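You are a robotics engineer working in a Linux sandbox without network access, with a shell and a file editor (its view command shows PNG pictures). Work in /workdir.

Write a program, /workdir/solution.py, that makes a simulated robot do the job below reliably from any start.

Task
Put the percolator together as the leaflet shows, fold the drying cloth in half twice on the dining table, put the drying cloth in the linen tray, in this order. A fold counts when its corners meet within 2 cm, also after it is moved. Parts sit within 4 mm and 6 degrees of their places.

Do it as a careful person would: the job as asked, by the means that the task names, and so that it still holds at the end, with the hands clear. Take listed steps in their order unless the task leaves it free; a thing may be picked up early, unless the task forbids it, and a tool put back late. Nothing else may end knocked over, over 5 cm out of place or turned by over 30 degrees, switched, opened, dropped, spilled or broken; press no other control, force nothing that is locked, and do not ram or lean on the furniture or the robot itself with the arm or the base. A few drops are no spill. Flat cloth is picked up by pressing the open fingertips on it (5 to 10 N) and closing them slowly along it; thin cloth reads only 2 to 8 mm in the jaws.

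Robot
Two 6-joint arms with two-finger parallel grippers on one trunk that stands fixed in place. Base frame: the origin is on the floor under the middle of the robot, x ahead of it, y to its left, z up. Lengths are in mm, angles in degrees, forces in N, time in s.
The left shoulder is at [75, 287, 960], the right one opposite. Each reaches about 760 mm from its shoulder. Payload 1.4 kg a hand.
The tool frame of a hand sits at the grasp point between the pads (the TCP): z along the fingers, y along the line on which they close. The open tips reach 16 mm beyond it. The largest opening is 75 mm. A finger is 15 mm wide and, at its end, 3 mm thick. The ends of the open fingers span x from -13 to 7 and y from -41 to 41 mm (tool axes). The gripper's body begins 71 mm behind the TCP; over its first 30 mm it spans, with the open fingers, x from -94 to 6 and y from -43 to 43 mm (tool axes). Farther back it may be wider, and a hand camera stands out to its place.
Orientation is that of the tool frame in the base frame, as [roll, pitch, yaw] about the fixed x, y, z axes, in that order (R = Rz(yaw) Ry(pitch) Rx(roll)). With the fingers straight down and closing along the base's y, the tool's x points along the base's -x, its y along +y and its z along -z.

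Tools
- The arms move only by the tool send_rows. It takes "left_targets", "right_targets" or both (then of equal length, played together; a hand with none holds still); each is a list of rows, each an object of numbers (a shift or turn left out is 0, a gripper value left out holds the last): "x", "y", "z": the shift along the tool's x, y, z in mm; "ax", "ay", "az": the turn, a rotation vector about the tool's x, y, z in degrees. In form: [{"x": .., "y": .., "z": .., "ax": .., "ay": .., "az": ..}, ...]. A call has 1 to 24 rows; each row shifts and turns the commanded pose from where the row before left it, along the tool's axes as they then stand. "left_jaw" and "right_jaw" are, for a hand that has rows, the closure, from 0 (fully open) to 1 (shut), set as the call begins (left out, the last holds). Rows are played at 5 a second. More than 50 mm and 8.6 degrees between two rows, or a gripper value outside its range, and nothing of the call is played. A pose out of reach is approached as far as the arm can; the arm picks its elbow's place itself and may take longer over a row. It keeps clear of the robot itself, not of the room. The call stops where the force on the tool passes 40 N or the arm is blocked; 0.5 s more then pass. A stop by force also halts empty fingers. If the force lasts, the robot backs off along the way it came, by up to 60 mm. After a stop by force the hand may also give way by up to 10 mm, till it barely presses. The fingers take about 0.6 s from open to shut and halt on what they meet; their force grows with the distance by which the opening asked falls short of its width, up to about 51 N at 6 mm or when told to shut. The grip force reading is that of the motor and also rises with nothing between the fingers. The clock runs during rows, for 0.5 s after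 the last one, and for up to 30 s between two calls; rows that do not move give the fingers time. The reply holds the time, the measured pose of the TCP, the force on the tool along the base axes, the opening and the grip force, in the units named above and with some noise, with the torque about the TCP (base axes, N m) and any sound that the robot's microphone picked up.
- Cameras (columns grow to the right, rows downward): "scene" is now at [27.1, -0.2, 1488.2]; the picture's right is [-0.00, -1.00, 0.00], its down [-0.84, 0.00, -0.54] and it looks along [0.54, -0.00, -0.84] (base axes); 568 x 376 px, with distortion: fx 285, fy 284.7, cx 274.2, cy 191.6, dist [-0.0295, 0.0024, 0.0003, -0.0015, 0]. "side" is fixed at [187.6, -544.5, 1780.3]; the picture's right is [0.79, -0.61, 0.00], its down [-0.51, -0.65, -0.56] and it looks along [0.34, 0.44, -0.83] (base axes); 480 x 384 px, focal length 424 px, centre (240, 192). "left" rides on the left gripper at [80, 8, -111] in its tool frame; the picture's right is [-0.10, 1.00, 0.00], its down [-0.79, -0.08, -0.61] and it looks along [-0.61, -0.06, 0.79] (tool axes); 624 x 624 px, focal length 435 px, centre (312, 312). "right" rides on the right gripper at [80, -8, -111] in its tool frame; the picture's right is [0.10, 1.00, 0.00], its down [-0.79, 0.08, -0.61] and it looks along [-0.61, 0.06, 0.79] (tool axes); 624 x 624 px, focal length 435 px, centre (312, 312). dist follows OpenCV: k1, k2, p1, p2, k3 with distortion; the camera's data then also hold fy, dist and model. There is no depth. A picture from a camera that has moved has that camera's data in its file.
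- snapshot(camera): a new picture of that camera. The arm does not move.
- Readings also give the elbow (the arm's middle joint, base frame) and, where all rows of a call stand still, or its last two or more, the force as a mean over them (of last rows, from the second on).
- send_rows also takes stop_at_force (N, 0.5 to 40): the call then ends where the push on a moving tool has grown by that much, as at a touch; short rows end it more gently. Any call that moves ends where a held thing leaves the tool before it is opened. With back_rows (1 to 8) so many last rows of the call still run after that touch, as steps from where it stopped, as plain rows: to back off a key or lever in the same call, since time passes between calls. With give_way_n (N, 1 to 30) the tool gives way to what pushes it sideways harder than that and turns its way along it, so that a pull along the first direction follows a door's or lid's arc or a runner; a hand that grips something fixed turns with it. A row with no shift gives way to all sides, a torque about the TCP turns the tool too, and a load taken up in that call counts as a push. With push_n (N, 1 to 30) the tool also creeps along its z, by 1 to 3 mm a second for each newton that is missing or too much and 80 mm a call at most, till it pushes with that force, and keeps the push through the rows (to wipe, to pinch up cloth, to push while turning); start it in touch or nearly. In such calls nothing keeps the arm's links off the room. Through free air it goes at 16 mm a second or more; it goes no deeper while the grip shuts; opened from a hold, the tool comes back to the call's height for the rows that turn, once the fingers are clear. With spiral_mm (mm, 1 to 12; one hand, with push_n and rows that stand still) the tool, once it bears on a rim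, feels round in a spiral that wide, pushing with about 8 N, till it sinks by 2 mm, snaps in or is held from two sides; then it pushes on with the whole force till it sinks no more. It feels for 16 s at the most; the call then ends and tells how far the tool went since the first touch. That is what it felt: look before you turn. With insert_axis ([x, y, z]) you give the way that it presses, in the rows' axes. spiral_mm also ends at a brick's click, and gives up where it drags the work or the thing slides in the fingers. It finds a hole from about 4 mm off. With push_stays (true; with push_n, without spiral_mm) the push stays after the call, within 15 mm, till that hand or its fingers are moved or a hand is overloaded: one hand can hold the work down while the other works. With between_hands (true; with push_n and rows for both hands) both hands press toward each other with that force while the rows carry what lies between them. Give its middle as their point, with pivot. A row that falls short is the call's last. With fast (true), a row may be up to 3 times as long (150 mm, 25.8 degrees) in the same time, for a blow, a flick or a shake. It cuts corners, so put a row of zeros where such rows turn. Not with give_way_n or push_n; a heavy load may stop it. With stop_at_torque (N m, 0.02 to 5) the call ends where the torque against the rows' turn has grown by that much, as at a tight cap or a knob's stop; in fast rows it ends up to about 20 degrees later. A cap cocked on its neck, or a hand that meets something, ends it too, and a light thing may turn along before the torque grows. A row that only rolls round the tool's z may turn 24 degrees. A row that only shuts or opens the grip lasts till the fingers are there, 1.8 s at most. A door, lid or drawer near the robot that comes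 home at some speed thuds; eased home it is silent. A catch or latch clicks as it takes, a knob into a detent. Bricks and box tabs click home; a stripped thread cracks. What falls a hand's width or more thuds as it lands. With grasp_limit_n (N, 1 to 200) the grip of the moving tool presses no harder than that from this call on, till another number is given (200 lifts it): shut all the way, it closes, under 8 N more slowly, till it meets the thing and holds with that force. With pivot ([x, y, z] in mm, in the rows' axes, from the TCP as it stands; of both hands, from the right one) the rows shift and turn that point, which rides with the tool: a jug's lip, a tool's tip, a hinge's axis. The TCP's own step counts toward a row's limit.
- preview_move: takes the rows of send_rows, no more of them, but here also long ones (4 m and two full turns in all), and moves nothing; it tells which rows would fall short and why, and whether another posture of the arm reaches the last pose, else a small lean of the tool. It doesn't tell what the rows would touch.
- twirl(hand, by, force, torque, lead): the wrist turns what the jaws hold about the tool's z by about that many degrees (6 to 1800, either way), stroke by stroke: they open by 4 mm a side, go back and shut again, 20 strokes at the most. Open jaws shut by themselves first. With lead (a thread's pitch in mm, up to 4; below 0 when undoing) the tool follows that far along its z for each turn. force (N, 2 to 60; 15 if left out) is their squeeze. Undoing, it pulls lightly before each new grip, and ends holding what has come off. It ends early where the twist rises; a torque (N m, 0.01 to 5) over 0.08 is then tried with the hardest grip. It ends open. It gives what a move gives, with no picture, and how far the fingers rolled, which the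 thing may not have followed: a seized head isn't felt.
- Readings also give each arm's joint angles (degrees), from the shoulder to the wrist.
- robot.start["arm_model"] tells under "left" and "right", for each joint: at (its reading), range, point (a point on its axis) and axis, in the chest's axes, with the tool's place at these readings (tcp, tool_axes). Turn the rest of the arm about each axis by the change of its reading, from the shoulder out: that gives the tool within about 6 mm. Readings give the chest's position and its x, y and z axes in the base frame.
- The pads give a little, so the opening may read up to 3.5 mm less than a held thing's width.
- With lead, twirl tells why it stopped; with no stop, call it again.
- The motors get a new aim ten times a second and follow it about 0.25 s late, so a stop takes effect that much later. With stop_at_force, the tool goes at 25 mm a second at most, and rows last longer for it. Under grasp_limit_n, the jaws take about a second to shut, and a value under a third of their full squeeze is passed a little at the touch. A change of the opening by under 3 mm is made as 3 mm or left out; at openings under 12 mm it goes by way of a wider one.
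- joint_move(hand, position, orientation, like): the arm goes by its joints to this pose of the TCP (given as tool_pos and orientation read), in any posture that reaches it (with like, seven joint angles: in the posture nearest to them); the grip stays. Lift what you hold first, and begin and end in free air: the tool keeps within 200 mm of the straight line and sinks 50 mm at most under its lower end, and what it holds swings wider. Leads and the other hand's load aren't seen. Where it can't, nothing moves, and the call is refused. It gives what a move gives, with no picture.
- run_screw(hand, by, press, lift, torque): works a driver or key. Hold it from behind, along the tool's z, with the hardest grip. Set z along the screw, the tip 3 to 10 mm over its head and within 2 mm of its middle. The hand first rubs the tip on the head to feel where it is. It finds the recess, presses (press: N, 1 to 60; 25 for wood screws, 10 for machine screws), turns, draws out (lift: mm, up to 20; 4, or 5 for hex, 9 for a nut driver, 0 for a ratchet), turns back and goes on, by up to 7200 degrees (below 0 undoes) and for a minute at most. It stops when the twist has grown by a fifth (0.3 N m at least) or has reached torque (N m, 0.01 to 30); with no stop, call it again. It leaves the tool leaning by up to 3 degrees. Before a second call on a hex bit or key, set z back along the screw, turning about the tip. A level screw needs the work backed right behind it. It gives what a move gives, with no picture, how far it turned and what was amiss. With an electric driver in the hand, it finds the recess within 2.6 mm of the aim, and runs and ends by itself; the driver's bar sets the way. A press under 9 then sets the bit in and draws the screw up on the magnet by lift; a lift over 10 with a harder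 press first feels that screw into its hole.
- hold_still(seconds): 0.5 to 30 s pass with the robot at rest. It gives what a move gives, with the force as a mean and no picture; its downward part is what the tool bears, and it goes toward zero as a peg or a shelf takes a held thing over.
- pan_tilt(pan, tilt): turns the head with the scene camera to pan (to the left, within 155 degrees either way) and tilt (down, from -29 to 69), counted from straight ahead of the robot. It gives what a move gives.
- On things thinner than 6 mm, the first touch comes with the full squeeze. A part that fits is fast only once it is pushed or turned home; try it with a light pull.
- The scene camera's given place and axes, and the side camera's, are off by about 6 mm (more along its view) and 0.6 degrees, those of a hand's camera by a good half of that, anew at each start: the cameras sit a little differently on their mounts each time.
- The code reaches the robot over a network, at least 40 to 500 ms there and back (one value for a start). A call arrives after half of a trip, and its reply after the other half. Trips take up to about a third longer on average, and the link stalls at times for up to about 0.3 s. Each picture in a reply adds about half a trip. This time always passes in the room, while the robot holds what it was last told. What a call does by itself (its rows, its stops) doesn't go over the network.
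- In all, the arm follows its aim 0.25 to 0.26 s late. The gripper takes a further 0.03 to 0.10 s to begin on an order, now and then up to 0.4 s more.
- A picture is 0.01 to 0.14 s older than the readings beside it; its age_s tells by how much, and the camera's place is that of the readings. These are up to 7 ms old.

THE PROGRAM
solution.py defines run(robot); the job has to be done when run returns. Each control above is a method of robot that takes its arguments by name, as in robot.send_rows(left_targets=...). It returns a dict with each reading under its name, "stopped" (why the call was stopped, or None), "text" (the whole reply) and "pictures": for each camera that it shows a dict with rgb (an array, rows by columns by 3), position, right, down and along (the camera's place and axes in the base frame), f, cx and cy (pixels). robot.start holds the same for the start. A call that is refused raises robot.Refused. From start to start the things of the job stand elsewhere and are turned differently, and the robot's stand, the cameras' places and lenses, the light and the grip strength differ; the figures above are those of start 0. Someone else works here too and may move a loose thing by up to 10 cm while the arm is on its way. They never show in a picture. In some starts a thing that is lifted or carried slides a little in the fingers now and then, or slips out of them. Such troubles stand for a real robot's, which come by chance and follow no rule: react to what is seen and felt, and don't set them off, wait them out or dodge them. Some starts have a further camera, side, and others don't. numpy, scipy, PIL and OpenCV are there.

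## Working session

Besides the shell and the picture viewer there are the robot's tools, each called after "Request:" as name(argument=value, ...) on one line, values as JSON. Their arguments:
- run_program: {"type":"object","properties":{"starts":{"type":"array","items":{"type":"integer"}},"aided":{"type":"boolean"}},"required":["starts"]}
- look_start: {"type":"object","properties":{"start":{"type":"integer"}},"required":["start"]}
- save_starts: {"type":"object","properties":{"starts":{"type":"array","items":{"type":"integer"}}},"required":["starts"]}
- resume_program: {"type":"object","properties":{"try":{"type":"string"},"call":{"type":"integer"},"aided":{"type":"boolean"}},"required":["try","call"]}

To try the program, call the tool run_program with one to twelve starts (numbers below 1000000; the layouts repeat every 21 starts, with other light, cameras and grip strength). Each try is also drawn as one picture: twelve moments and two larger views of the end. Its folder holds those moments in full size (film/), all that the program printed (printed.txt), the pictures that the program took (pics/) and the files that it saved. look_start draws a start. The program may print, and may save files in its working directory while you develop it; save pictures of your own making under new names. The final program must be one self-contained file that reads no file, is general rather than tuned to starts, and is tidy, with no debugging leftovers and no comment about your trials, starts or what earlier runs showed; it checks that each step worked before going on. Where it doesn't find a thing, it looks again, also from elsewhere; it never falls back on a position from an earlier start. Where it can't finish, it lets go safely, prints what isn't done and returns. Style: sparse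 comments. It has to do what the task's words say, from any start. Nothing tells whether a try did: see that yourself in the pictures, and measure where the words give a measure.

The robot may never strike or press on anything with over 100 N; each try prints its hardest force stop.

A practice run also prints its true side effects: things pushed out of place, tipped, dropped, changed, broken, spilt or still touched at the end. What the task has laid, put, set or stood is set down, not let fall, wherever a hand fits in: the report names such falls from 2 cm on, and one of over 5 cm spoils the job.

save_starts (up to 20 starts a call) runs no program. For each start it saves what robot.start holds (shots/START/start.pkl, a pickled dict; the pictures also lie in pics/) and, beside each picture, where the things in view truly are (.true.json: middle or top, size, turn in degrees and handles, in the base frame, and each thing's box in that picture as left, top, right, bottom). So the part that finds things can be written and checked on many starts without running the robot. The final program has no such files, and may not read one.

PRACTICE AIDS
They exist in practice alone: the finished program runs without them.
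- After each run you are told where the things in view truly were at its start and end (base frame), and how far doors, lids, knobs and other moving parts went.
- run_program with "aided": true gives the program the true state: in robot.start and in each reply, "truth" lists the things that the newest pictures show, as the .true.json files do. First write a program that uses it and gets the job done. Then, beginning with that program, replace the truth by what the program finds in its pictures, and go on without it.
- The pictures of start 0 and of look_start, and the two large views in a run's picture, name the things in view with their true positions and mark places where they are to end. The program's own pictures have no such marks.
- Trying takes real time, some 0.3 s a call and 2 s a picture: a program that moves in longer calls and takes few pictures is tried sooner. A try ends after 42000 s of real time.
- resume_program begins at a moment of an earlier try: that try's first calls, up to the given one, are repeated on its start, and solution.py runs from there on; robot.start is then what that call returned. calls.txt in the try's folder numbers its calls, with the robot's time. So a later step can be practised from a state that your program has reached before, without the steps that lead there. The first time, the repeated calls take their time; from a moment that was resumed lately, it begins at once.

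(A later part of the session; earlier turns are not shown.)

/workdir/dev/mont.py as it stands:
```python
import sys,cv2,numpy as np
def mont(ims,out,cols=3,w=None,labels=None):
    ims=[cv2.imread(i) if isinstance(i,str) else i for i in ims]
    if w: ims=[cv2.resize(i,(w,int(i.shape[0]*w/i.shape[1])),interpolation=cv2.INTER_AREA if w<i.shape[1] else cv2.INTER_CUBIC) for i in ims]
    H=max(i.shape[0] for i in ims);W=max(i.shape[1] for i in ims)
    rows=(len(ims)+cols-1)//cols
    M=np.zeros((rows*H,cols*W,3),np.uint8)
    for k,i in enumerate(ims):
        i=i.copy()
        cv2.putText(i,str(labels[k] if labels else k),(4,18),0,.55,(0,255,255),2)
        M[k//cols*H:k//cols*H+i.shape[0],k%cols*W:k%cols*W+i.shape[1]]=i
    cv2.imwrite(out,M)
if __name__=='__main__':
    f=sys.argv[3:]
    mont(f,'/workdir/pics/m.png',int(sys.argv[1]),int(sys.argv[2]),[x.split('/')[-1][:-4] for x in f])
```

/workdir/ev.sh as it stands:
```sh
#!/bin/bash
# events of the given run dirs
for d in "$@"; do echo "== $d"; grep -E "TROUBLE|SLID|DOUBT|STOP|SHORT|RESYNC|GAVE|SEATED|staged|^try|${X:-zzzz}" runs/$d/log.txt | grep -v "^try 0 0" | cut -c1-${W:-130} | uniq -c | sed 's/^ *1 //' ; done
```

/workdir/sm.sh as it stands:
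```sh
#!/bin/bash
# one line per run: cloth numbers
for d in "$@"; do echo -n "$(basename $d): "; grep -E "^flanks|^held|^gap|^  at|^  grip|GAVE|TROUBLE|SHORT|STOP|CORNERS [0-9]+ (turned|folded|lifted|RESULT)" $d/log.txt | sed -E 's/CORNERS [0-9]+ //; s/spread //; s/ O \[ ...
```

Request:
run_program(starts=[135,136,137,138,139,140,141,142,143,144,145,146], aided=true)

```text
start 135: the program ran to its end; ended at 416 s after 213 calls; force stops 0; side effects: none; picture: runs/113_start135/film.png
truly, at the start (base frame, mm): coffee pot middle [454.0, -232.0, 807.0], turned 1.0 degrees; pump stem middle [410.0, -376.0, 815.0], turned -79.0 degrees; copper spring middle [705.0, -376.0, 760.0], turned 97.0 degrees; coffee filter cup middle [659.0, -264.0, 770.0], turned -146.0 degrees; spreader plate middle [306.0, -292.0, 757.0], turned -115.0 degrees; coffee pot lid middle [537.0, -380.0, 773.0], turned -87.0 degrees; amber knob middle [322.0, -377.0, 765.0], turned -147.0 degrees; drying cloth middle [451.0, 44.0, 751.0], its own corners [[290.0, -150.0, 751.0], [570.0, -171.0, 751.0], [605.0, 230.0, 751.0], [325.0, 251.0, 751.0]], 100% lying open; dining table top [521.0, 30.0, 750.0], turned -90.0 degrees; linen tray top [528.0, 390.0, 757.0], turned -79.0 degrees
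truly, at the end (base frame, mm): coffee pot middle [454.0, -232.0, 807.0], turned 1.0 degrees; pump stem middle [457.0, -233.0, 819.0], turned -56.0 degrees; coffee filter cup middle [656.0, -260.0, 779.0], turned -161.0 degrees; spreader plate middle [306.0, -292.0, 757.0], turned -115.0 degrees; coffee pot lid middle [537.0, -380.0, 773.0], turned -87.0 degrees; amber knob middle [322.0, -377.0, 765.0], turned -147.0 degrees; drying cloth middle [451.0, 44.0, 751.0], its own corners [[290.0, -150.0, 751.0], [570.0, -171.0, 751.0], [605.0, 230.0, 751.0], [325.0, 251.0, 751.0]], 100% lying open; dining table top [521.0, 30.0, 750.0], turned -90.0 degrees; linen tray top [528.0, 390.0, 757.0], turned -79.0 degrees; linen tray middle [528.0, 390.0, 765.0], turned -79.0 degrees
Stopped: the cup is not in its place. Not done: put the percolator together; fold the cloth twice; put the cloth in the tray.

start 136: the program ran to its end; ended at 299 s after 175 calls; force stops 0; side effects: none; picture: runs/113_start136/film.png
truly, at the start (base frame, mm): coffee pot middle [439.0, -165.0, 807.0], turned 0.0 degrees; pump stem middle [533.0, -307.0, 815.0], turned -88.0 degrees; copper spring middle [610.0, -173.0, 760.0], turned -75.0 degrees; coffee filter cup middle [391.0, -300.0, 770.0], turned 173.0 degrees; spreader plate middle [302.0, -123.0, 757.0], turned -76.0 degrees; coffee pot lid middle [706.0, -254.0, 773.0], turned 8.0 degrees; amber knob middle [279.0, -277.0, 765.0], turned -35.0 degrees; drying cloth middle [429.0, 120.0, 751.0], its own corners [[288.0, -89.0, 751.0], [569.0, -82.0, 751.0], [564.0, 321.0, 751.0], [283.0, 313.0, 751.0]], 100% lying open; dining table top [521.0, 130.0, 750.0], turned -90.0 degrees; linen tray top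 [520.0, 511.0, 757.0], turned -93.0 degrees; leaflet middle [693.0, 163.0, 883.0], turned -86.0 degrees
truly, at the end (base frame, mm): coffee pot middle [422.0, -222.0, 807.0], turned -1.0 degrees; pump stem middle [425.0, -222.0, 819.0], turned -75.0 degrees; copper spring middle [425.0, -222.0, 815.0], turned -56.0 degrees; coffee filter cup middle [391.0, -300.0, 770.0], turned 173.0 degrees; spreader plate middle [302.0, -123.0, 757.0], turned -76.0 degrees; coffee pot lid middle [706.0, -254.0, 773.0], turned 8.0 degrees; amber knob middle [279.0, -277.0, 765.0], turned -35.0 degrees; drying cloth middle [429.0, 120.0, 751.0], its own corners [[288.0, -89.0, 751.0], [569.0, -82.0, 751.0], [564.0, 321.0, 751.0], [283.0, 313.0, 751.0]], 100% lying open; dining table top [521.0, 130.0, 750.0], turned -90.0 degrees; linen tray top [520.0, 511.0, 757.0], turned -93.0 degrees; linen tray middle [520.0, 511.0, 765.0], turned -93.0 degrees
Stopped: the cup is not in its place. Not done: put the percolator together; fold the cloth twice; put the cloth in the tray.

start 137: the program ran to its end; ended at 526 s after 330 calls; force stops 0; side effects: none; picture: runs/113_start137/film.png
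truly, at the start (base frame, mm): coffee pot middle [409.0, -320.0, 807.0], turned 5.0 degrees; pump stem middle [387.0, -435.0, 815.0], turned -87.0 degrees; copper spring middle [530.0, -322.0, 760.0], turned -108.0 degrees; coffee filter cup middle [260.0, -467.0, 770.0], turned -25.0 degrees; spreader plate middle [255.0, -256.0, 757.0], turned -78.0 degrees; coffee pot lid middle [578.0, -406.0, 773.0], turned -170.0 degrees; amber knob middle [251.0, -361.0, 765.0], turned -64.0 degrees; drying cloth middle [401.0, -11.0, 751.0], its own corners [[270.0, -227.0, 751.0], [551.0, -206.0, 751.0], [525.0, 196.0, 751.0], [245.0, 174.0, 751.0]], 100% lying open; dining table top [471.0, -20.0, 750.0], turned -90.0 degrees; linen tray top [441.0, 362.0, 757.0], turned -91.0 degrees; linen tray middle [441.0, 362.0, 765.0], turned -91.0 degrees
truly, at the end (base frame, mm): coffee pot middle [409.0, -320.0, 807.0], turned 5.0 degrees; pump stem middle [411.0, -320.0, 819.0], turned -68.0 degrees; copper spring middle [411.0, -320.0, 815.0], turned -72.0 degrees; coffee filter cup middle [411.0, -320.0, 845.0], turned 21.0 degrees; spreader plate middle [411.0, -321.0, 872.0], turned -133.0 degrees; coffee pot lid middle [410.0, -320.0, 881.0], turned -164.0 degrees; amber knob middle [410.0, -320.0, 910.0], turned 1.0 degrees; drying cloth middle [435.0, 376.0, 762.0], its own corners [[533.0, 433.0, 758.0], [526.0, 436.0, 760.0], [537.0, 435.0, 761.0], [535.0, 438.0, 762.0]], 26% lying open; dining table top [471.0, -20.0, 750.0], turned -90.0 degrees; linen tray top [441.0, 362.0, 757.0], turned -91.0 degrees; linen tray middle [441.0, 362.0, 765.0], turned -91.0 degrees
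Done.

start 138: the program ran to its end; ended at 597 s after 356 calls; force stops 0; side effects: none; picture: runs/113_start138/film.png
truly, at the start (base frame, mm): coffee pot middle [463.0, -155.0, 807.0], turned 12.0 degrees; pump stem middle [478.0, -303.0, 815.0], turned -65.0 degrees; copper spring middle [589.0, -136.0, 760.0], turned 115.0 degrees; coffee filter cup middle [268.0, -305.0, 770.0], turned 46.0 degrees; spreader plate middle [301.0, -109.0, 757.0], turned -103.0 degrees; coffee pot lid middle [708.0, -190.0, 773.0], turned 161.0 degrees; amber knob middle [299.0, -194.0, 765.0], turned -120.0 degrees; drying cloth middle [414.0, 125.0, 751.0], its own corners [[275.0, -86.0, 754.0], [555.0, -76.0, 751.0], [547.0, 327.0, 751.0], [266.0, 317.0, 751.0]], 100% lying open; dining table top [521.0, 130.0, 750.0], turned -90.0 degrees; linen tray top [474.0, 523.0, 757.0], turned -96.0 degrees; leaflet middle [696.0, 147.0, 883.0], turned -85.0 degrees
truly, at the end (base frame, mm): coffee pot middle [463.0, -155.0, 807.0], turned 12.0 degrees; pump stem middle [465.0, -155.0, 819.0], turned -45.0 degrees; copper spring middle [465.0, -155.0, 815.0], turned 180.0 degrees; coffee filter cup middle [465.0, -156.0, 845.0], turned 37.0 degrees; spreader plate middle [465.0, -155.0, 872.0], turned -122.0 degrees; coffee pot lid middle [465.0, -156.0, 881.0], turned 172.0 degrees; amber knob middle [466.0, -155.0, 910.0], turned -174.0 degrees; drying cloth middle [474.0, 534.0, 762.0], its own corners [[579.0, 570.0, 758.0], [574.0, 572.0, 760.0], [584.0, 571.0, 759.0], [585.0, 574.0, 761.0]], 28% lying open; dining table top [521.0, 130.0, 750.0], turned -90.0 degrees; linen tray top [474.0, 523.0, 757.0], turned -96.0 degrees; linen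 tray middle [474.0, 523.0, 765.0], turned -96.0 degrees
Done.

start 139: the program ran to its end; ended at 535 s after 341 calls; force stops 0; side effects: none; picture: runs/113_start139/film.png
truly, at the start (base frame, mm): coffee pot middle [439.0, -365.0, 807.0], turned 0.0 degrees; pump stem middle [422.0, -497.0, 815.0], turned -149.0 degrees; copper spring middle [591.0, -331.0, 760.0], turned -139.0 degrees; coffee filter cup middle [297.0, -524.0, 770.0], turned -81.0 degrees; spreader plate middle [298.0, -348.0, 757.0], turned -81.0 degrees; coffee pot lid middle [688.0, -450.0, 773.0], turned 131.0 degrees; amber knob middle [305.0, -447.0, 765.0], turned 81.0 degrees; drying cloth middle [438.0, -80.0, 751.0], its own corners [[284.0, -280.0, 751.0], [564.0, -290.0, 751.0], [586.0, 112.0, 751.0], [304.0, 122.0, 751.0]], 100% lying open; dining table top [521.0, -70.0, 750.0], turned -90.0 degrees; linen tray top [467.0, 276.0, 757.0], turned -96.0 degrees; linen tray middle [467.0, 276.0, 765.0], turned -96.0 degrees
truly, at the end (base frame, mm): coffee pot middle [439.0, -365.0, 807.0], turned 0.0 degrees; pump stem middle [441.0, -365.0, 819.0], turned -129.0 degrees; copper spring middle [442.0, -365.0, 815.0], turned -122.0 degrees; coffee filter cup middle [441.0, -366.0, 845.0], turned -47.0 degrees; spreader plate middle [442.0, -366.0, 872.0], turned -34.0 degrees; coffee pot lid middle [441.0, -366.0, 881.0], turned 135.0 degrees; amber knob middle [441.0, -367.0, 910.0], turned 101.0 degrees; drying cloth middle [455.0, 289.0, 762.0], its own corners [[565.0, 329.0, 758.0], [556.0, 335.0, 760.0], [550.0, 340.0, 761.0], [558.0, 342.0, 762.0]], 27% lying open; dining table top [521.0, -70.0, 750.0], turned -90.0 degrees; linen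 tray top [467.0, 276.0, 757.0], turned -96.0 degrees
Done.

start 140: the program ran to its end; ended at 552 s after 333 calls; force stops 0; side effects: none; picture: runs/113_start140/film.png
truly, at the start (base frame, mm): coffee pot middle [443.0, -269.0, 807.0], turned -1.0 degrees; pump stem middle [530.0, -390.0, 815.0], turned -69.0 degrees; copper spring middle [561.0, -259.0, 760.0], turned 77.0 degrees; coffee filter cup middle [286.0, -436.0, 770.0], turned -164.0 degrees; spreader plate middle [286.0, -257.0, 757.0], turned 105.0 degrees; coffee pot lid middle [667.0, -417.0, 773.0], turned -93.0 degrees; amber knob middle [390.0, -364.0, 765.0], turned -108.0 degrees; drying cloth middle [412.0, 1.0, 751.0], its own corners [[253.0, -195.0, 751.0], [533.0, -213.0, 751.0], [564.0, 189.0, 751.0], [283.0, 206.0, 751.0]], 100% lying open; dining table top [521.0, -20.0, 750.0], turned -90.0 degrees; linen tray top [466.0, 351.0, 757.0], turned -82.0 degrees
truly, at the end (base frame, mm): coffee pot middle [444.0, -270.0, 807.0], turned -1.0 degrees; pump stem middle [446.0, -270.0, 819.0], turned -54.0 degrees; copper spring middle [446.0, -270.0, 815.0], turned 36.0 degrees; coffee filter cup middle [447.0, -270.0, 845.0], turned -126.0 degrees; spreader plate middle [447.0, -269.0, 872.0], turned 49.0 degrees; coffee pot lid middle [445.0, -269.0, 881.0], turned -78.0 degrees; amber knob middle [445.0, -269.0, 910.0], turned -73.0 degrees; drying cloth middle [459.0, 362.0, 762.0], its own corners [[550.0, 433.0, 758.0], [540.0, 435.0, 760.0], [553.0, 434.0, 760.0], [546.0, 438.0, 763.0]], 27% lying open; dining table top [521.0, -20.0, 750.0], turned -90.0 degrees; linen tray top [466.0, 351.0, 757.0], turned -82.0 degrees; linen tray middle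 [466.0, 351.0, 765.0], turned -82.0 degrees
Done.

start 141: the program ran to its end; ended at 516 s after 322 calls; force stops 0; side effects: none; picture: runs/113_start141/film.png
truly, at the start (base frame, mm): coffee pot middle [435.0, -353.0, 807.0], turned 12.0 degrees; pump stem middle [692.0, -374.0, 815.0], turned 28.0 degrees; copper spring middle [301.0, -282.0, 760.0], turned 6.0 degrees; coffee filter cup middle [345.0, -510.0, 770.0], turned -155.0 degrees; spreader plate middle [282.0, -351.0, 757.0], turned 24.0 degrees; coffee pot lid middle [573.0, -501.0, 773.0], turned 179.0 degrees; amber knob middle [295.0, -421.0, 765.0], turned -81.0 degrees; drying cloth middle [457.0, -56.0, 751.0], its own corners [[312.0, -263.0, 751.0], [593.0, -261.0, 751.0], [596.0, 142.0, 751.0], [314.0, 140.0, 751.0]], 100% lying open; dining table top [521.0, -70.0, 750.0], turned -90.0 degrees; linen tray top [491.0, 305.0, 757.0], turned -108.0 degrees; linen tray middle [491.0, 305.0, 765.0], turned -108.0 degrees
truly, at the end (base frame, mm): coffee pot middle [438.0, -355.0, 807.0], turned 12.0 degrees; pump stem middle [440.0, -355.0, 819.0], turned 27.0 degrees; copper spring middle [441.0, -355.0, 815.0], turned -6.0 degrees; coffee filter cup middle [440.0, -355.0, 845.0], turned -128.0 degrees; spreader plate middle [439.0, -356.0, 872.0], turned 101.0 degrees; coffee pot lid middle [440.0, -355.0, 881.0], turned -168.0 degrees; amber knob middle [440.0, -356.0, 910.0], turned -61.0 degrees; drying cloth middle [480.0, 323.0, 763.0], its own corners [[592.0, 332.0, 758.0], [593.0, 345.0, 758.0], [594.0, 346.0, 759.0], [591.0, 353.0, 761.0]], 27% lying open; dining table top [521.0, -70.0, 750.0], turned -90.0 degrees; linen tray top [491.0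, 305.0, 757.0], turned -108.0 degrees
Done.

start 142: the program ran to its end; ended at 498 s after 338 calls; force stops 0; side effects: none; picture: runs/113_start142/film.png
truly, at the start (base frame, mm): coffee pot middle [496.0, -295.0, 807.0], turned 9.0 degrees; pump stem middle [468.0, -444.0, 815.0], turned -78.0 degrees; copper spring middle [665.0, -277.0, 760.0], turned 85.0 degrees; coffee filter cup middle [365.0, -463.0, 770.0], turned -82.0 degrees; spreader plate middle [346.0, -265.0, 757.0], turned -80.0 degrees; coffee pot lid middle [767.0, -355.0, 773.0], turned -67.0 degrees; amber knob middle [342.0, -349.0, 765.0], turned 96.0 degrees; drying cloth middle [505.0, -23.0, 751.0], its own corners [[378.0, -241.0, 751.0], [657.0, -215.0, 751.0], [626.0, 186.0, 751.0], [346.0, 160.0, 751.0]], 100% lying open; dining table top [571.0, -20.0, 750.0], turned -90.0 degrees; linen tray top [510.0, 322.0, 757.0], turned -92.0 degrees; linen tray middle [510.0, 322.0, 765.0], turned -92.0 degrees
truly, at the end (base frame, mm): coffee pot middle [498.0, -294.0, 807.0], turned 7.0 degrees; pump stem middle [499.0, -294.0, 819.0], turned -59.0 degrees; copper spring middle [500.0, -294.0, 815.0], turned 17.0 degrees; coffee filter cup middle [500.0, -294.0, 845.0], turned -55.0 degrees; spreader plate middle [500.0, -294.0, 872.0], turned -112.0 degrees; coffee pot lid middle [498.0, -294.0, 881.0], turned -63.0 degrees; amber knob middle [499.0, -294.0, 910.0], turned 128.0 degrees; drying cloth middle [497.0, 334.0, 762.0], its own corners [[597.0, 390.0, 758.0], [588.0, 393.0, 759.0], [593.0, 397.0, 761.0], [591.0, 400.0, 763.0]], 27% lying open; dining table top [571.0, -20.0, 750.0], turned -90.0 degrees; linen tray top [510.0, 322.0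, 757.0], turned -92.0 degrees
Done.

start 143: the program ran to its end; ended at 476 s after 337 calls; force stops 0; side effects: none; picture: runs/113_start143/film.png
truly, at the start (base frame, mm): coffee pot middle [499.0, -245.0, 807.0], turned 0.0 degrees; pump stem middle [492.0, -393.0, 815.0], turned -61.0 degrees; copper spring middle [652.0, -221.0, 760.0], turned 150.0 degrees; coffee filter cup middle [367.0, -369.0, 770.0], turned -5.0 degrees; spreader plate middle [362.0, -236.0, 757.0], turned -90.0 degrees; coffee pot lid middle [634.0, -376.0, 773.0], turned 157.0 degrees; amber knob middle [335.0, -303.0, 765.0], turned -93.0 degrees; drying cloth middle [488.0, 49.0, 751.0], its own corners [[350.0, -162.0, 751.0], [631.0, -151.0, 751.0], [620.0, 252.0, 751.0], [339.0, 240.0, 751.0]], 100% lying open; dining table top [571.0, 30.0, 750.0], turned -90.0 degrees; linen tray top [508.0, 390.0, 757.0], turned -96.0 degrees
truly, at the end (base frame, mm): coffee pot middle [499.0, -245.0, 807.0], turned 0.0 degrees; pump stem middle [503.0, -245.0, 819.0], turned -42.0 degrees; copper spring middle [503.0, -245.0, 815.0], turned 104.0 degrees; coffee filter cup middle [504.0, -244.0, 845.0], turned 15.0 degrees; spreader plate middle [504.0, -245.0, 872.0], turned -74.0 degrees; coffee pot lid middle [501.0, -245.0, 881.0], turned 172.0 degrees; amber knob middle [501.0, -245.0, 910.0], turned -66.0 degrees; drying cloth middle [502.0, 404.0, 762.0], its own corners [[606.0, 455.0, 758.0], [598.0, 458.0, 760.0], [609.0, 454.0, 759.0], [604.0, 459.0, 763.0]], 27% lying open; dining table top [571.0, 30.0, 750.0], turned -90.0 degrees; linen tray top [508.0, 390.0, 757.0], turned -96.0 degrees; linen tray middle [508.0, 390.0, 765.0], turned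 -96.0 degrees
Done.

start 144: the program ran to its end; ended at 269 s after 112 calls; force stops 0; side effects: none; picture: runs/113_start144/film.png
truly, at the start (base frame, mm): coffee pot middle [437.0, -325.0, 807.0], turned 0.0 degrees; pump stem middle [499.0, -453.0, 815.0], turned -41.0 degrees; copper spring middle [386.0, -228.0, 760.0], turned 151.0 degrees; coffee filter cup middle [295.0, -472.0, 770.0], turned 66.0 degrees; spreader plate middle [260.0, -292.0, 757.0], turned 141.0 degrees; coffee pot lid middle [645.0, -385.0, 773.0], turned 121.0 degrees; amber knob middle [284.0, -394.0, 765.0], turned 105.0 degrees; drying cloth middle [454.0, -6.0, 751.0], its own corners [[299.0, -206.0, 751.0], [580.0, -217.0, 751.0], [602.0, 185.0, 751.0], [320.0, 196.0, 751.0]], 100% lying open; dining table top [521.0, -20.0, 750.0], turned -90.0 degrees; linen tray top [509.0, 374.0, 757.0], turned -81.0 degrees
truly, at the end (base frame, mm): coffee pot middle [384.0, -293.0, 807.0], turned 0.0 degrees; pump stem middle [386.0, -293.0, 819.0], turned -21.0 degrees; copper spring middle [386.0, -228.0, 760.0], turned 151.0 degrees; coffee filter cup middle [295.0, -472.0, 770.0], turned 66.0 degrees; spreader plate middle [260.0, -292.0, 757.0], turned 141.0 degrees; coffee pot lid middle [645.0, -385.0, 773.0], turned 121.0 degrees; amber knob middle [284.0, -394.0, 765.0], turned 105.0 degrees; drying cloth middle [454.0, -6.0, 751.0], its own corners [[299.0, -206.0, 751.0], [580.0, -217.0, 751.0], [602.0, 185.0, 751.0], [320.0, 196.0, 751.0]], 100% lying open; dining table top [521.0, -20.0, 750.0], turned -90.0 degrees; linen tray top [509.0, 374.0, 757.0], turned -81.0 degrees; linen tray middle [509.0, 374.0, 765.0], turned -81.0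 degrees
Stopped: the spring is not in its place. Not done: put the percolator together; fold the cloth twice; put the cloth in the tray.

start 145: the program ran to its end; ended at 653 s after 348 calls; force stops 0; side effects: none; picture: runs/113_start145/film.png
truly, at the start (base frame, mm): coffee pot middle [526.0, -344.0, 807.0], turned 17.0 degrees; pump stem middle [431.0, -492.0, 815.0], turned 76.0 degrees; copper spring middle [631.0, -187.0, 760.0], turned 167.0 degrees; coffee filter cup middle [322.0, -528.0, 770.0], turned -69.0 degrees; spreader plate middle [339.0, -305.0, 757.0], turned -98.0 degrees; coffee pot lid middle [626.0, -494.0, 773.0], turned -91.0 degrees; amber knob middle [329.0, -422.0, 765.0], turned -71.0 degrees; drying cloth middle [458.0, -64.0, 751.0], its own corners [[320.0, -275.0, 751.0], [601.0, -264.0, 751.0], [590.0, 139.0, 751.0], [309.0, 127.0, 751.0]], 100% lying open; dining table top [571.0, -70.0, 750.0], turned -90.0 degrees; linen tray top [527.0, 277.0, 757.0], turned -95.0 degrees; linen tray middle [527.0, 277.0, 765.0], turned -95.0 degrees
truly, at the end (base frame, mm): coffee pot middle [527.0, -344.0, 807.0], turned 17.0 degrees; coffee pot lid middle [527.0, -343.0, 881.0], turned -80.0 degrees; amber knob middle [527.0, -343.0, 910.0], turned -51.0 degrees; drying cloth middle [458.0, 281.0, 775.0], its own corners [[474.0, 225.0, 758.0], [505.0, 224.0, 758.0], [525.0, 210.0, 758.0], [538.0, 214.0, 758.0]], 20% lying open; dining table top [571.0, -70.0, 750.0], turned -90.0 degrees; linen tray top [527.0, 277.0, 757.0], turned -95.0 degrees
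Done.

start 146: the program ran to its end; ended at 295 s after 150 calls; force stops 0; side effects: none; picture: runs/113_start146/film.png
truly, at the start (base frame, mm): coffee pot middle [496.0, -326.0, 807.0], turned 2.0 degrees; pump stem middle [479.0, -459.0, 815.0], turned -103.0 degrees; copper spring middle [572.0, -228.0, 760.0], turned 54.0 degrees; coffee filter cup middle [353.0, -439.0, 770.0], turned 122.0 degrees; spreader plate middle [340.0, -262.0, 757.0], turned -155.0 degrees; coffee pot lid middle [723.0, -344.0, 773.0], turned 106.0 degrees; amber knob middle [336.0, -357.0, 765.0], turned 110.0 degrees; drying cloth middle [475.0, -9.0, 751.0], its own corners [[326.0, -214.0, 751.0], [608.0, -216.0, 751.0], [617.0, 187.0, 751.0], [335.0, 189.0, 751.0]], 100% lying open; dining table top [571.0, -20.0, 750.0], turned -90.0 degrees; linen tray top [539.0, 365.0, 757.0], turned -66.0 degrees; linen tray middle [539.0, 365.0, 765.0], turned -66.0 degrees
truly, at the end (base frame, mm): coffee pot middle [496.0, -326.0, 807.0], turned 2.0 degrees; pump stem middle [494.0, -324.0, 819.0], turned -85.0 degrees; copper spring middle [572.0, -228.0, 760.0], turned 54.0 degrees; coffee filter cup middle [353.0, -439.0, 770.0], turned 122.0 degrees; spreader plate middle [340.0, -262.0, 757.0], turned -155.0 degrees; coffee pot lid middle [723.0, -344.0, 773.0], turned 106.0 degrees; amber knob middle [336.0, -357.0, 765.0], turned 110.0 degrees; drying cloth middle [475.0, -9.0, 751.0], its own corners [[326.0, -214.0, 751.0], [608.0, -216.0, 751.0], [617.0, 187.0, 751.0], [335.0, 189.0, 751.0]], 100% lying open; dining table top [571.0, -20.0, 750.0], turned -90.0 degrees; linen tray top [539.0, 365.0, 757.0], turned -66.0 degrees
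Stopped: the stem is not in its place. Not done: put the percolator together; fold the cloth twice; put the cloth in the tray.
```

```bash
cd /workdir; ./sm.sh runs/113_start13[789] runs/113_start14[01235]; W=160 ./ev.sh 113_start135 113_start136 113_start144 113_start146
```

```text
113_start137: flanks [121 113 120 116] -4.94|turned [-5 -7 -2]|held [23 0. -15] 2.5|gap 22|gap 19|folded 11 rel [[-4 -10 -2] [0 -5 2] [3 -6 3]]|at 42|STOP (left hand): the held thing left the tool| grip 3.9|lifted 10|RESULT 11 rel [[7 -3 -2] [11 -1 1] [9 2 2]]|

113_start138: SHORT right the arm is stretched; short by 11 mm and 0.0 degrees)|flanks [121 115 117 115] -0.13|turned [0 -5 -2]|held [26 0. -15] 2.7|gap 19|gap 17|folded 13 rel [[-1 -8 -2] [3 -6 1] [7 -11 3]]|at 45| grip 3.9|lifted 11|RESULT 11 rel [[5 -2 -2] [10 -1 -1] [11 2 1]]|

113_start139: flanks [120 115 120 117] -10|turned [-7 -7 -2]|held [23 0. -27] 2.7|SHORT right joint 6 at its end 6.0 mm and 0.0 degrees)|gap 28|gap 31|folded 18 rel [[-5 -11 -2] [3 5 1] [4 -6 2]]|at 41|STOP (left hand): the held thing left the tool| grip 4.3|lifted 20|RESULT 19 rel [[9 -6 -2] [-6 5 1] [2 7 2]]|

113_start140: flanks [120 116 120 115] 0.12|turned [-3 -6 -3]|held [24 0. -23] 2.6|gap 19|gap 18|folded 10 rel [[-3 -9 -2] [0 -4 1] [1 -7 3]]|at 44| grip 3.8|lifted 10|RESULT 13 rel [[10 -2 -2] [13 -1 0] [6 3 3]]|

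113_start141: flanks [121 113 119 116] -5.03|turned [-16 -8 0]|held [24 0. -25] 2.7|gap 26|gap 22|folded 22 rel [[-16 -8 0] [0 -1 2] [4 1 3]]|at 42| grip 3.9|lifted 26|RESULT 21 rel [[-1 -13 0] [1 1 1] [-2 8 3]]|

113_start142: flanks [120 115 119 115] 0.18|turned [-5 -6 -2]|held [23 0. -20] 2.7|gap 30|gap 31|folded 11 rel [[-4 -9 -2] [3 -2 1] [5 -6 3]]|at 45| grip 3.9|lifted 12|RESULT 13 rel [[9 -3 -1] [5 4 2] [3 7 4]]|

113_start143: flanks [120 114 120 115] -0.29|turned [-2 -6 -2]|held [23 0. -16] 2.6|gap 20|gap 18|folded 8 rel [[-2 -8 -2] [-3 -6 0] [1 -4 2]]|at 41| grip 3.8|lifted 9|RESULT 12 rel [[8 -3 -2] [11 -4 -1] [6 1 3]]|

113_start145: flanks [120 114 119 116] -4.92|turned [-5 -6 -2]|held [20 0. -25] 2.6|gap 29|gap 28|folded 10 rel [[-5 -9 -2] [-5 -9 1] [-1 -8 2]]|at 34| grip 4.0|lifted 11|TROUBLE tray moved|TROUBLE tray moved|RESULT 65 rel [[-31 1 0] [20 -14 0] [33 -10 0]]|

== 113_start135
SEATED stem [ 0.06 -0.87  3.99] [1.0, 0.0, 4.0] tilt 0
SEATED spring [ 1.48 -0.65 55.  ] [3.0, 0.0, 55.0] tilt 0
STOP stopped in row 5 (right hand): the held thing left the tool; the commanded pose is now the measured one
TROUBLE the right arm was stopped on its way: stopped in row 5 (right hand): the held thing left the tool; the commanded pose is now the measured one
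      6 TROUBLE the cup was not found
GAVE UP the cup is not in its place
== 113_start136
SEATED stem [1.85 0.04 3.99] [3.0, 0.0, 4.0] tilt 0
SEATED spring [ 1.79  0.75 55.  ] [3.0, 0.0, 55.0] tilt 0
      7 TROUBLE the cup is not where it was
GAVE UP the cup is not in its place
== 113_start144
SEATED stem [0.85 0.15 3.98] [2.0, 0.0, 4.0] tilt 0
plan staged 0.0 10.51 1.56 12.91 [ 500.95 -452.59  750.08]
plan staged 0.0 10.51 0.0 11.36 [ 478.04 -420.72  750.06]
TROUBLE the spring is not where it was
plan staged 0.0 11.12 1.62 13.58 [ 500.95 -452.59  750.08]
plan staged 0.0 11.12 0.0 11.96 [ 478.04 -420.72  750.06]
TROUBLE the spring is not where it was
plan staged 0.0 11.12 1.62 13.58 [ 500.95 -452.59  750.08]
plan staged 0.0 11.12 0.0 11.96 [ 478.04 -420.72  750.06]
TROUBLE the spring is not where it was
plan staged 0.0 11.34 1.67 13.85 [ 500.95 -452.59  750.08]
plan staged 0.0 11.34 0.0 12.18 [ 478.04 -420.72  750.06]
TROUBLE the spring is not where it was
plan staged 0.0 11.4 1.64 13.88 [ 500.95 -452.59  750.08]
plan staged 0.0 11.4 0.0 12.24 [ 478.04 -420.72  750.06]
TROUBLE the spring is not where it was
plan staged 0.0 11.31 1.66 13.82 [ 500.95 -452.59  750.08]
plan staged 0.0 11.31 0.0 12.15 [ 478.04 -420.72  750.06]
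TROUBLE the spring is not where it was
plan staged 0.0 11.14 1.66 13.65 [ 500.95 -452.59  750.08]
plan staged 0.0 11.14 0.0 11.98 [ 478.04 -420.72  750.06]
TROUBLE the spring is not where it was
GAVE UP the spring is not in its place
== 113_start146
STOP stopped in row 3 (right hand): the held thing left the tool; the commanded pose is now the measured one
TROUBLE the stem slipped out
      6 TROUBLE the stem was not found
GAVE UP the stem is not in its place
```

```bash
cd /workdir && grep -A26 "KEEP cup" runs/113_start135/log.txt | head -30 | tail -17 | cut -c1-150; echo == 146; grep -B12 -A8 "^STOP" runs/113_start146/log.txt | cut -c1-150; echo == 136; grep -A24 "KEEP cup" runs/113_start136/log.txt | head -30 | cut -c1-150; echo == 144;  grep -A22 "KEEP spring" runs/113_start144/log.txt | head -40 | cut -c1-150; echo == 145; grep -E "^tray|TROUBLE" runs/113_start145/log.txt | cut -c1-120
```

```text
   t 170.0 r [ 653.7 -266.2  788.7] [-2.2 -1.1 -3.4] [ 0.5  0.9 -0.4] 74.5
miss [ 0.26  0.42 -1.21]
   t 173.5 r [ 653.8 -266.   792.9] [-2.  -0.9  0.8] [-0.5 -0.2 -0.1] 57.1
width 57.1 27.4
   t 175.2 r [ 651.7 -266.5  814.5] [-4.1 -1.3 -7.7] [ 0.6  0.3 -0.5] 57.1
  v108 right cup:0.97
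   off [199.43 -30.13] 21.54 tilt [0.87 0.11] F -0.5 hand [ 6.58 -0.27  0.45] [ 0.19 -0.02]
route 7 0 0.5 [20.   19.02]
STOP stopped in row 5 (right hand): the held thing left the tool; the commanded pose is now the measured one
   t 178.9 r [ 640.6 -256.2  943.9] [0. 0. 0.] [-4.  -0.3 -0.9] 20.7
TROUBLE the right arm was stopped on its way: stopped in row 5 (right hand): the held thing left the tool; the commanded pose is now the measured one
   t 180.2 r [ 639.9 -258.4  957.8] [ 0.4 -0.9  4.5] [ 0.   0.4 -1. ] 0.0
KEEP cup call 110
route 0 0 37.5 [20. 20.]
   t 182.1 r [ 561.5 -264.5  939.6] [ 2.6 -2.9  4.7] [ 2.1 -0.2  0.9] 0.0
  v112 right 
route 0 0 43.6 [20. 20.]
== 146
   t 62.1 r [ 496.5 -325.4  986.6] [ 0.2  1.1 -3.4] [ 0.1  0.2 -0.5] 9.1
  v39 right pot:0.77 stem:0.84
   off [1.52 1.8 ] 120.29 tilt [-0.1  -0.05] F -0.5 hand [ 5.52 -0.58  1.58] [-0.05 -0.75]
   t 64.8 r [ 495.1 -326.2  984.3] [ 0.1  1.1 -3. ] [ 1.1  0.2 -1.4] 9.1
  v41 right pot:0.76 stem:0.86
   off [-0.32  0.38] 117.78 tilt [-0.07 -0.02] F -1.4 hand [ 5.53 -0.59  1.55] [-0.04 -0.73]
   t 67.5 r [ 494.2 -326.6  974.2] [-0.8  0.6 -3.4] [ 0.  -0.3 -0.6] 9.1
  v43 right pot:0.76 stem:0.98
   off [-0.3  -0.16] 107.81 tilt [-0.22  0.07] F -0.6 hand [ 5.2  -0.58  1.78] [-0.04 -0.89]
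   t 70.4 r [ 494.3 -326.6  948.2] [-1.   0.5 -4.4] [ 0.2  0.1 -0.4] 9.1
  v45 right pot:0.82 stem:0.92
   off [-0.58 -0.14] 81.44 tilt [ 0.1  -0.01] F -0.4 hand [ 5.72 -0.53  1.29] [-0.   -0.67]
STOP stopped in row 3 (right hand): the held thing left the tool; the commanded pose is now the measured one
   t 72.6 r [ 495.9 -327.2  935.2] [0. 0. 0.] [ 1.9 -0.3  1.2] 0.0
TROUBLE the stem slipped out
   t 73.8 r [ 495.3 -326.8  942. ] [-0.7  0.4 -3.3] [-0.6 -0.7 -1. ] 0.0
KEEP stem call 47
route 0 0 24.8 [20. 20.]
   t 75.6 r [ 470.5 -325.9  935.8] [0.3 0.2 0.8] [-0.4 -0.1  0.2] 0.0
  v49 right pot:0.80 lid:0.64 spring:0.81
route 0 0 33.4 [20. 20.]
== 136
KEEP cup call 113
plan 10.0 5.05 0.54
   t 174.0 r [ 420.8 -223.5  938.9] [-2.1  1.1 -0.9] [ 0.  -0.2  0. ] 74.9
route 0 5 6.3 [20. 20.]
   t 179.3 r [ 390.9 -297.3  834. ] [-2.8  2.7  0.3] [ 0.1 -0.3  0.4] 74.9
  v116 right pot:1.00 cup:0.82 knob:0.70
   t 181.5 r [ 393.8 -297.1  808. ] [-0.4  2.   0.3] [-0.1 -0.5 -0.2] 74.9
  v118 right pot:0.92 knob:0.55
TROUBLE the cup is not where it was
   t 183.6 r [ 393.7 -297.   807.8] [-0.5  2.   0.2] [ 0.3  0.8 -0.1] 74.9
   t 186.2 r [ 391.5 -298.8  915.2] [-2.1  0.5 -2.7] [-0.3  0.5 -0.4] 74.9
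KEEP cup call 120
route 0 0 20.8 [20. 20.]
   t 190.6 r [ 360.  -301.4  932.9] [-1.2  0.1 -2.2] [ 1.3 -0.2 -0.3] 74.9
    candidate cup [ 386. -300.] 0.59 0.93
found cup right [ 393.12 -301.5   750.  ]
  v122 right pot:0.92 lid:0.92 plate:0.72 cup:1.00
plan 10.0 5.45 0.54
   t 193.2 r [ 360.  -302.1  932.7] [-1.2  0.1 -2.3] [-0.3  1.6  0. ] 74.9
route 0 4 5.3 [20. 20.]
   t 197.8 r [ 395.8 -297.9  835.1] [2.2 1.  1.4] [ 0.3  0.9 -0.4] 74.9
  v125 right pot:1.00 cup:0.72 knob:0.68
   t 200.0 r [ 394.7 -297.   808.5] [0.5 1.2 0.8] [-1.6 -0.2  0.4] 74.9
  v127 right pot:0.95 knob:0.65
TROUBLE the cup is not where it was
   t 202.1 r [ 394.5 -297.6  808.7] [0.3 0.7 0.9] [-1.   0.   0.6] 74.9
   t 204.6 r [ 389.9 -298.8  915.7] [-3.6 -0.1 -2.4] [-1.1  1.  -0.7] 74.9
KEEP cup call 129
route 0 0 21.1 [20. 20.]
   t 208.9 r [ 360.7 -301.5  934.1] [-0.5 -0.8 -0.9] [ 0.2  1.  -0.6] 74.9
== 144
KEEP spring call 63
plan 25.0 146.59 3.84
plan staged 0.0 10.51 1.56 12.91 [ 500.95 -452.59  750.08]
plan staged 0.0 10.51 0.0 11.36 [ 478.04 -420.72  750.06]
   t 117.1 r [ 381.7 -292.4 1000.5] [ 1.   0.4 -1.5] [0.3 0.1 0. ] 37.1
route 13 3 -2.5 [20.   11.34]
   t 123.3 r [ 384.8 -226.9  815.3] [-0.2  0.9  2.2] [-0.2  0.1  1.3] 37.1
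  v66 right pot:0.99
TROUBLE the spring is not where it was
   t 125.8 r [ 384.6 -226.4  816.1] [-0.3  1.1  2.3] [ 0.2 -0.4  0.1] 37.1
   t 128.6 r [ 384.1 -225.4  921.2] [-0.5  1.7 -2.6] [-0.4 -0.4 -0.5] 37.1
KEEP spring call 68
route 0 0 25.0 [20. 20.]
   t 133.3 r [ 352.3 -233.   933.1] [-0.9  2.  -1.9] [ 0.4 -0.9  0.5] 37.1
    candidate spring [ 386. -228.] 0.71 0.9
found spring right [ 385.9  -228.95  750.  ]
  v70 right pot:0.85 lid:0.79 spring:1.00
plan 25.0 149.29 3.84
plan staged 0.0 11.12 1.62 13.58 [ 500.95 -452.59  750.08]
plan staged 0.0 11.12 0.0 11.96 [ 478.04 -420.72  750.06]
   t 139.7 r [ 352.2 -232.1  932.7] [-0.8  1.9 -1.8] [-0.1 -0.3 -0.2] 37.1
route 15 13 -3.0 [20.  10.6]
   t 145.6 r [ 388.2 -227.   814.5] [2.4 1.9 1.5] [0.6 0.1 0.9] 37.1
  v73 right pot:0.94
TROUBLE the spring is not where it was
   t 148.1 r [ 388.5 -228.1  815.1] [2.3 1.9 1.4] [-0.3 -1.3  0. ] 37.1
   t 150.8 r [ 385.2 -228.2  920.8] [-0.7  1.4 -2.8] [-0.1 -0.5 -1. ] 37.1
KEEP spring call 75
route 0 0 23.9 [20. 20.]
   t 155.6 r [ 353.9 -234.7  933.4] [-0.1  1.1 -1.6] [ 1.1 -0.1 -0.4] 37.1
    candidate spring [ 386. -228.] 0.73 0.9
found spring right [ 385.56 -228.95  750.  ]
  v77 right pot:0.84 lid:0.79 spring:1.00
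plan 25.0 149.29 3.84
plan staged 0.0 11.12 1.62 13.58 [ 500.95 -452.59  750.08]
plan staged 0.0 11.12 0.0 11.96 [ 478.04 -420.72  750.06]
   t 161.7 r [ 353.6 -234.5  932.9] [-0.2  1.  -1.6] [0.8 1.2 1.2] 37.1
route 15 13 -3.0 [20.   10.61]
   t 167.7 r [ 386.8 -227.7  814.5] [1.3 1.2 1.4] [-0.6  0.  -0.2] 37.1
  v80 right pot:0.86
== 145
tray [526. 271. 750.] -4 0.7 [526. 271.   0.]
tray fit {'tray': 0.7629546} [526.44 270.14  -0.09] [527.0, 277.0, 0.0] tilt 0
tray [523. 280. 750.] -4 0.7 [-3.   -1.63  0.  ]
tray fit {'tray': 0.77179575} [525.2  281.35  -0.09] [527.0, 277.0, 0.0] tilt 0
tray [523. 280. 750.] -4 0.7 [-1.92 -1.36  0.  ]
tray fit {'tray': 0.8119451} [524.48 281.17  -0.08] [527.0, 277.0, 0.0] tilt 0
tray [523. 280. 750.] -4 0.69 [-3.43 -0.68  0.  ]
tray fit {'tray': 0.7717401} [526.09 280.7   -0.08] [527.0, 277.0, 0.0] tilt 0
tray [298. 313. 750.] -90 0.49 [-228.13   32.4     0.  ]
tray fit {'tray': 0.32349494} [298.   313.    -1.57] [527.0, 277.0, 0.0] tilt 0
TROUBLE tray moved
tray [565. 277. 750.] -2 0.56 [267. -36.   0.]
tray fit {'tray': 0.56626576} [532.   279.31  -0.08] [527.0, 277.0, 0.0] tilt 0
TROUBLE tray moved
tray [664. 271. 750.] -2 0.55 [132.    -8.31   0.  ]
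tray fit {'tray': 0.3641688} [664.   271.    -0.03] [527.0, 277.0, 0.0] tilt 0
tray [511. 253. 750.] -6 0.6 [-153.  -18.    0.]
tray fit {'tray': 0.6666667} [512.35 255.98  -0.09] [527.0, 277.0, 0.0] tilt 0
tray [523. 280. 750.] -4 0.58 [15.42  8.1   0.  ]
tray fit {'tray': 0.7429912} [525.9  277.82  -0.09] [527.0, 277.0, 0.0] tilt 0
```

```bash
cd /workdir/dev && python3 -c "
import cv2
from mont import mont
R='/workdir/runs/'
fs=['113_start136/v116','113_start136/v118','113_start144/v066','113_start135/v108','113_start135/v112','113_start135/v114','111_start128/v181','111_start128/v183']
mont([cv2.imread(R+f+'.jpg')[::-1,::-1].copy() for f in fs],'/workdir/pics/m.png',4,400,fs)"
```

```text
(no output)
```

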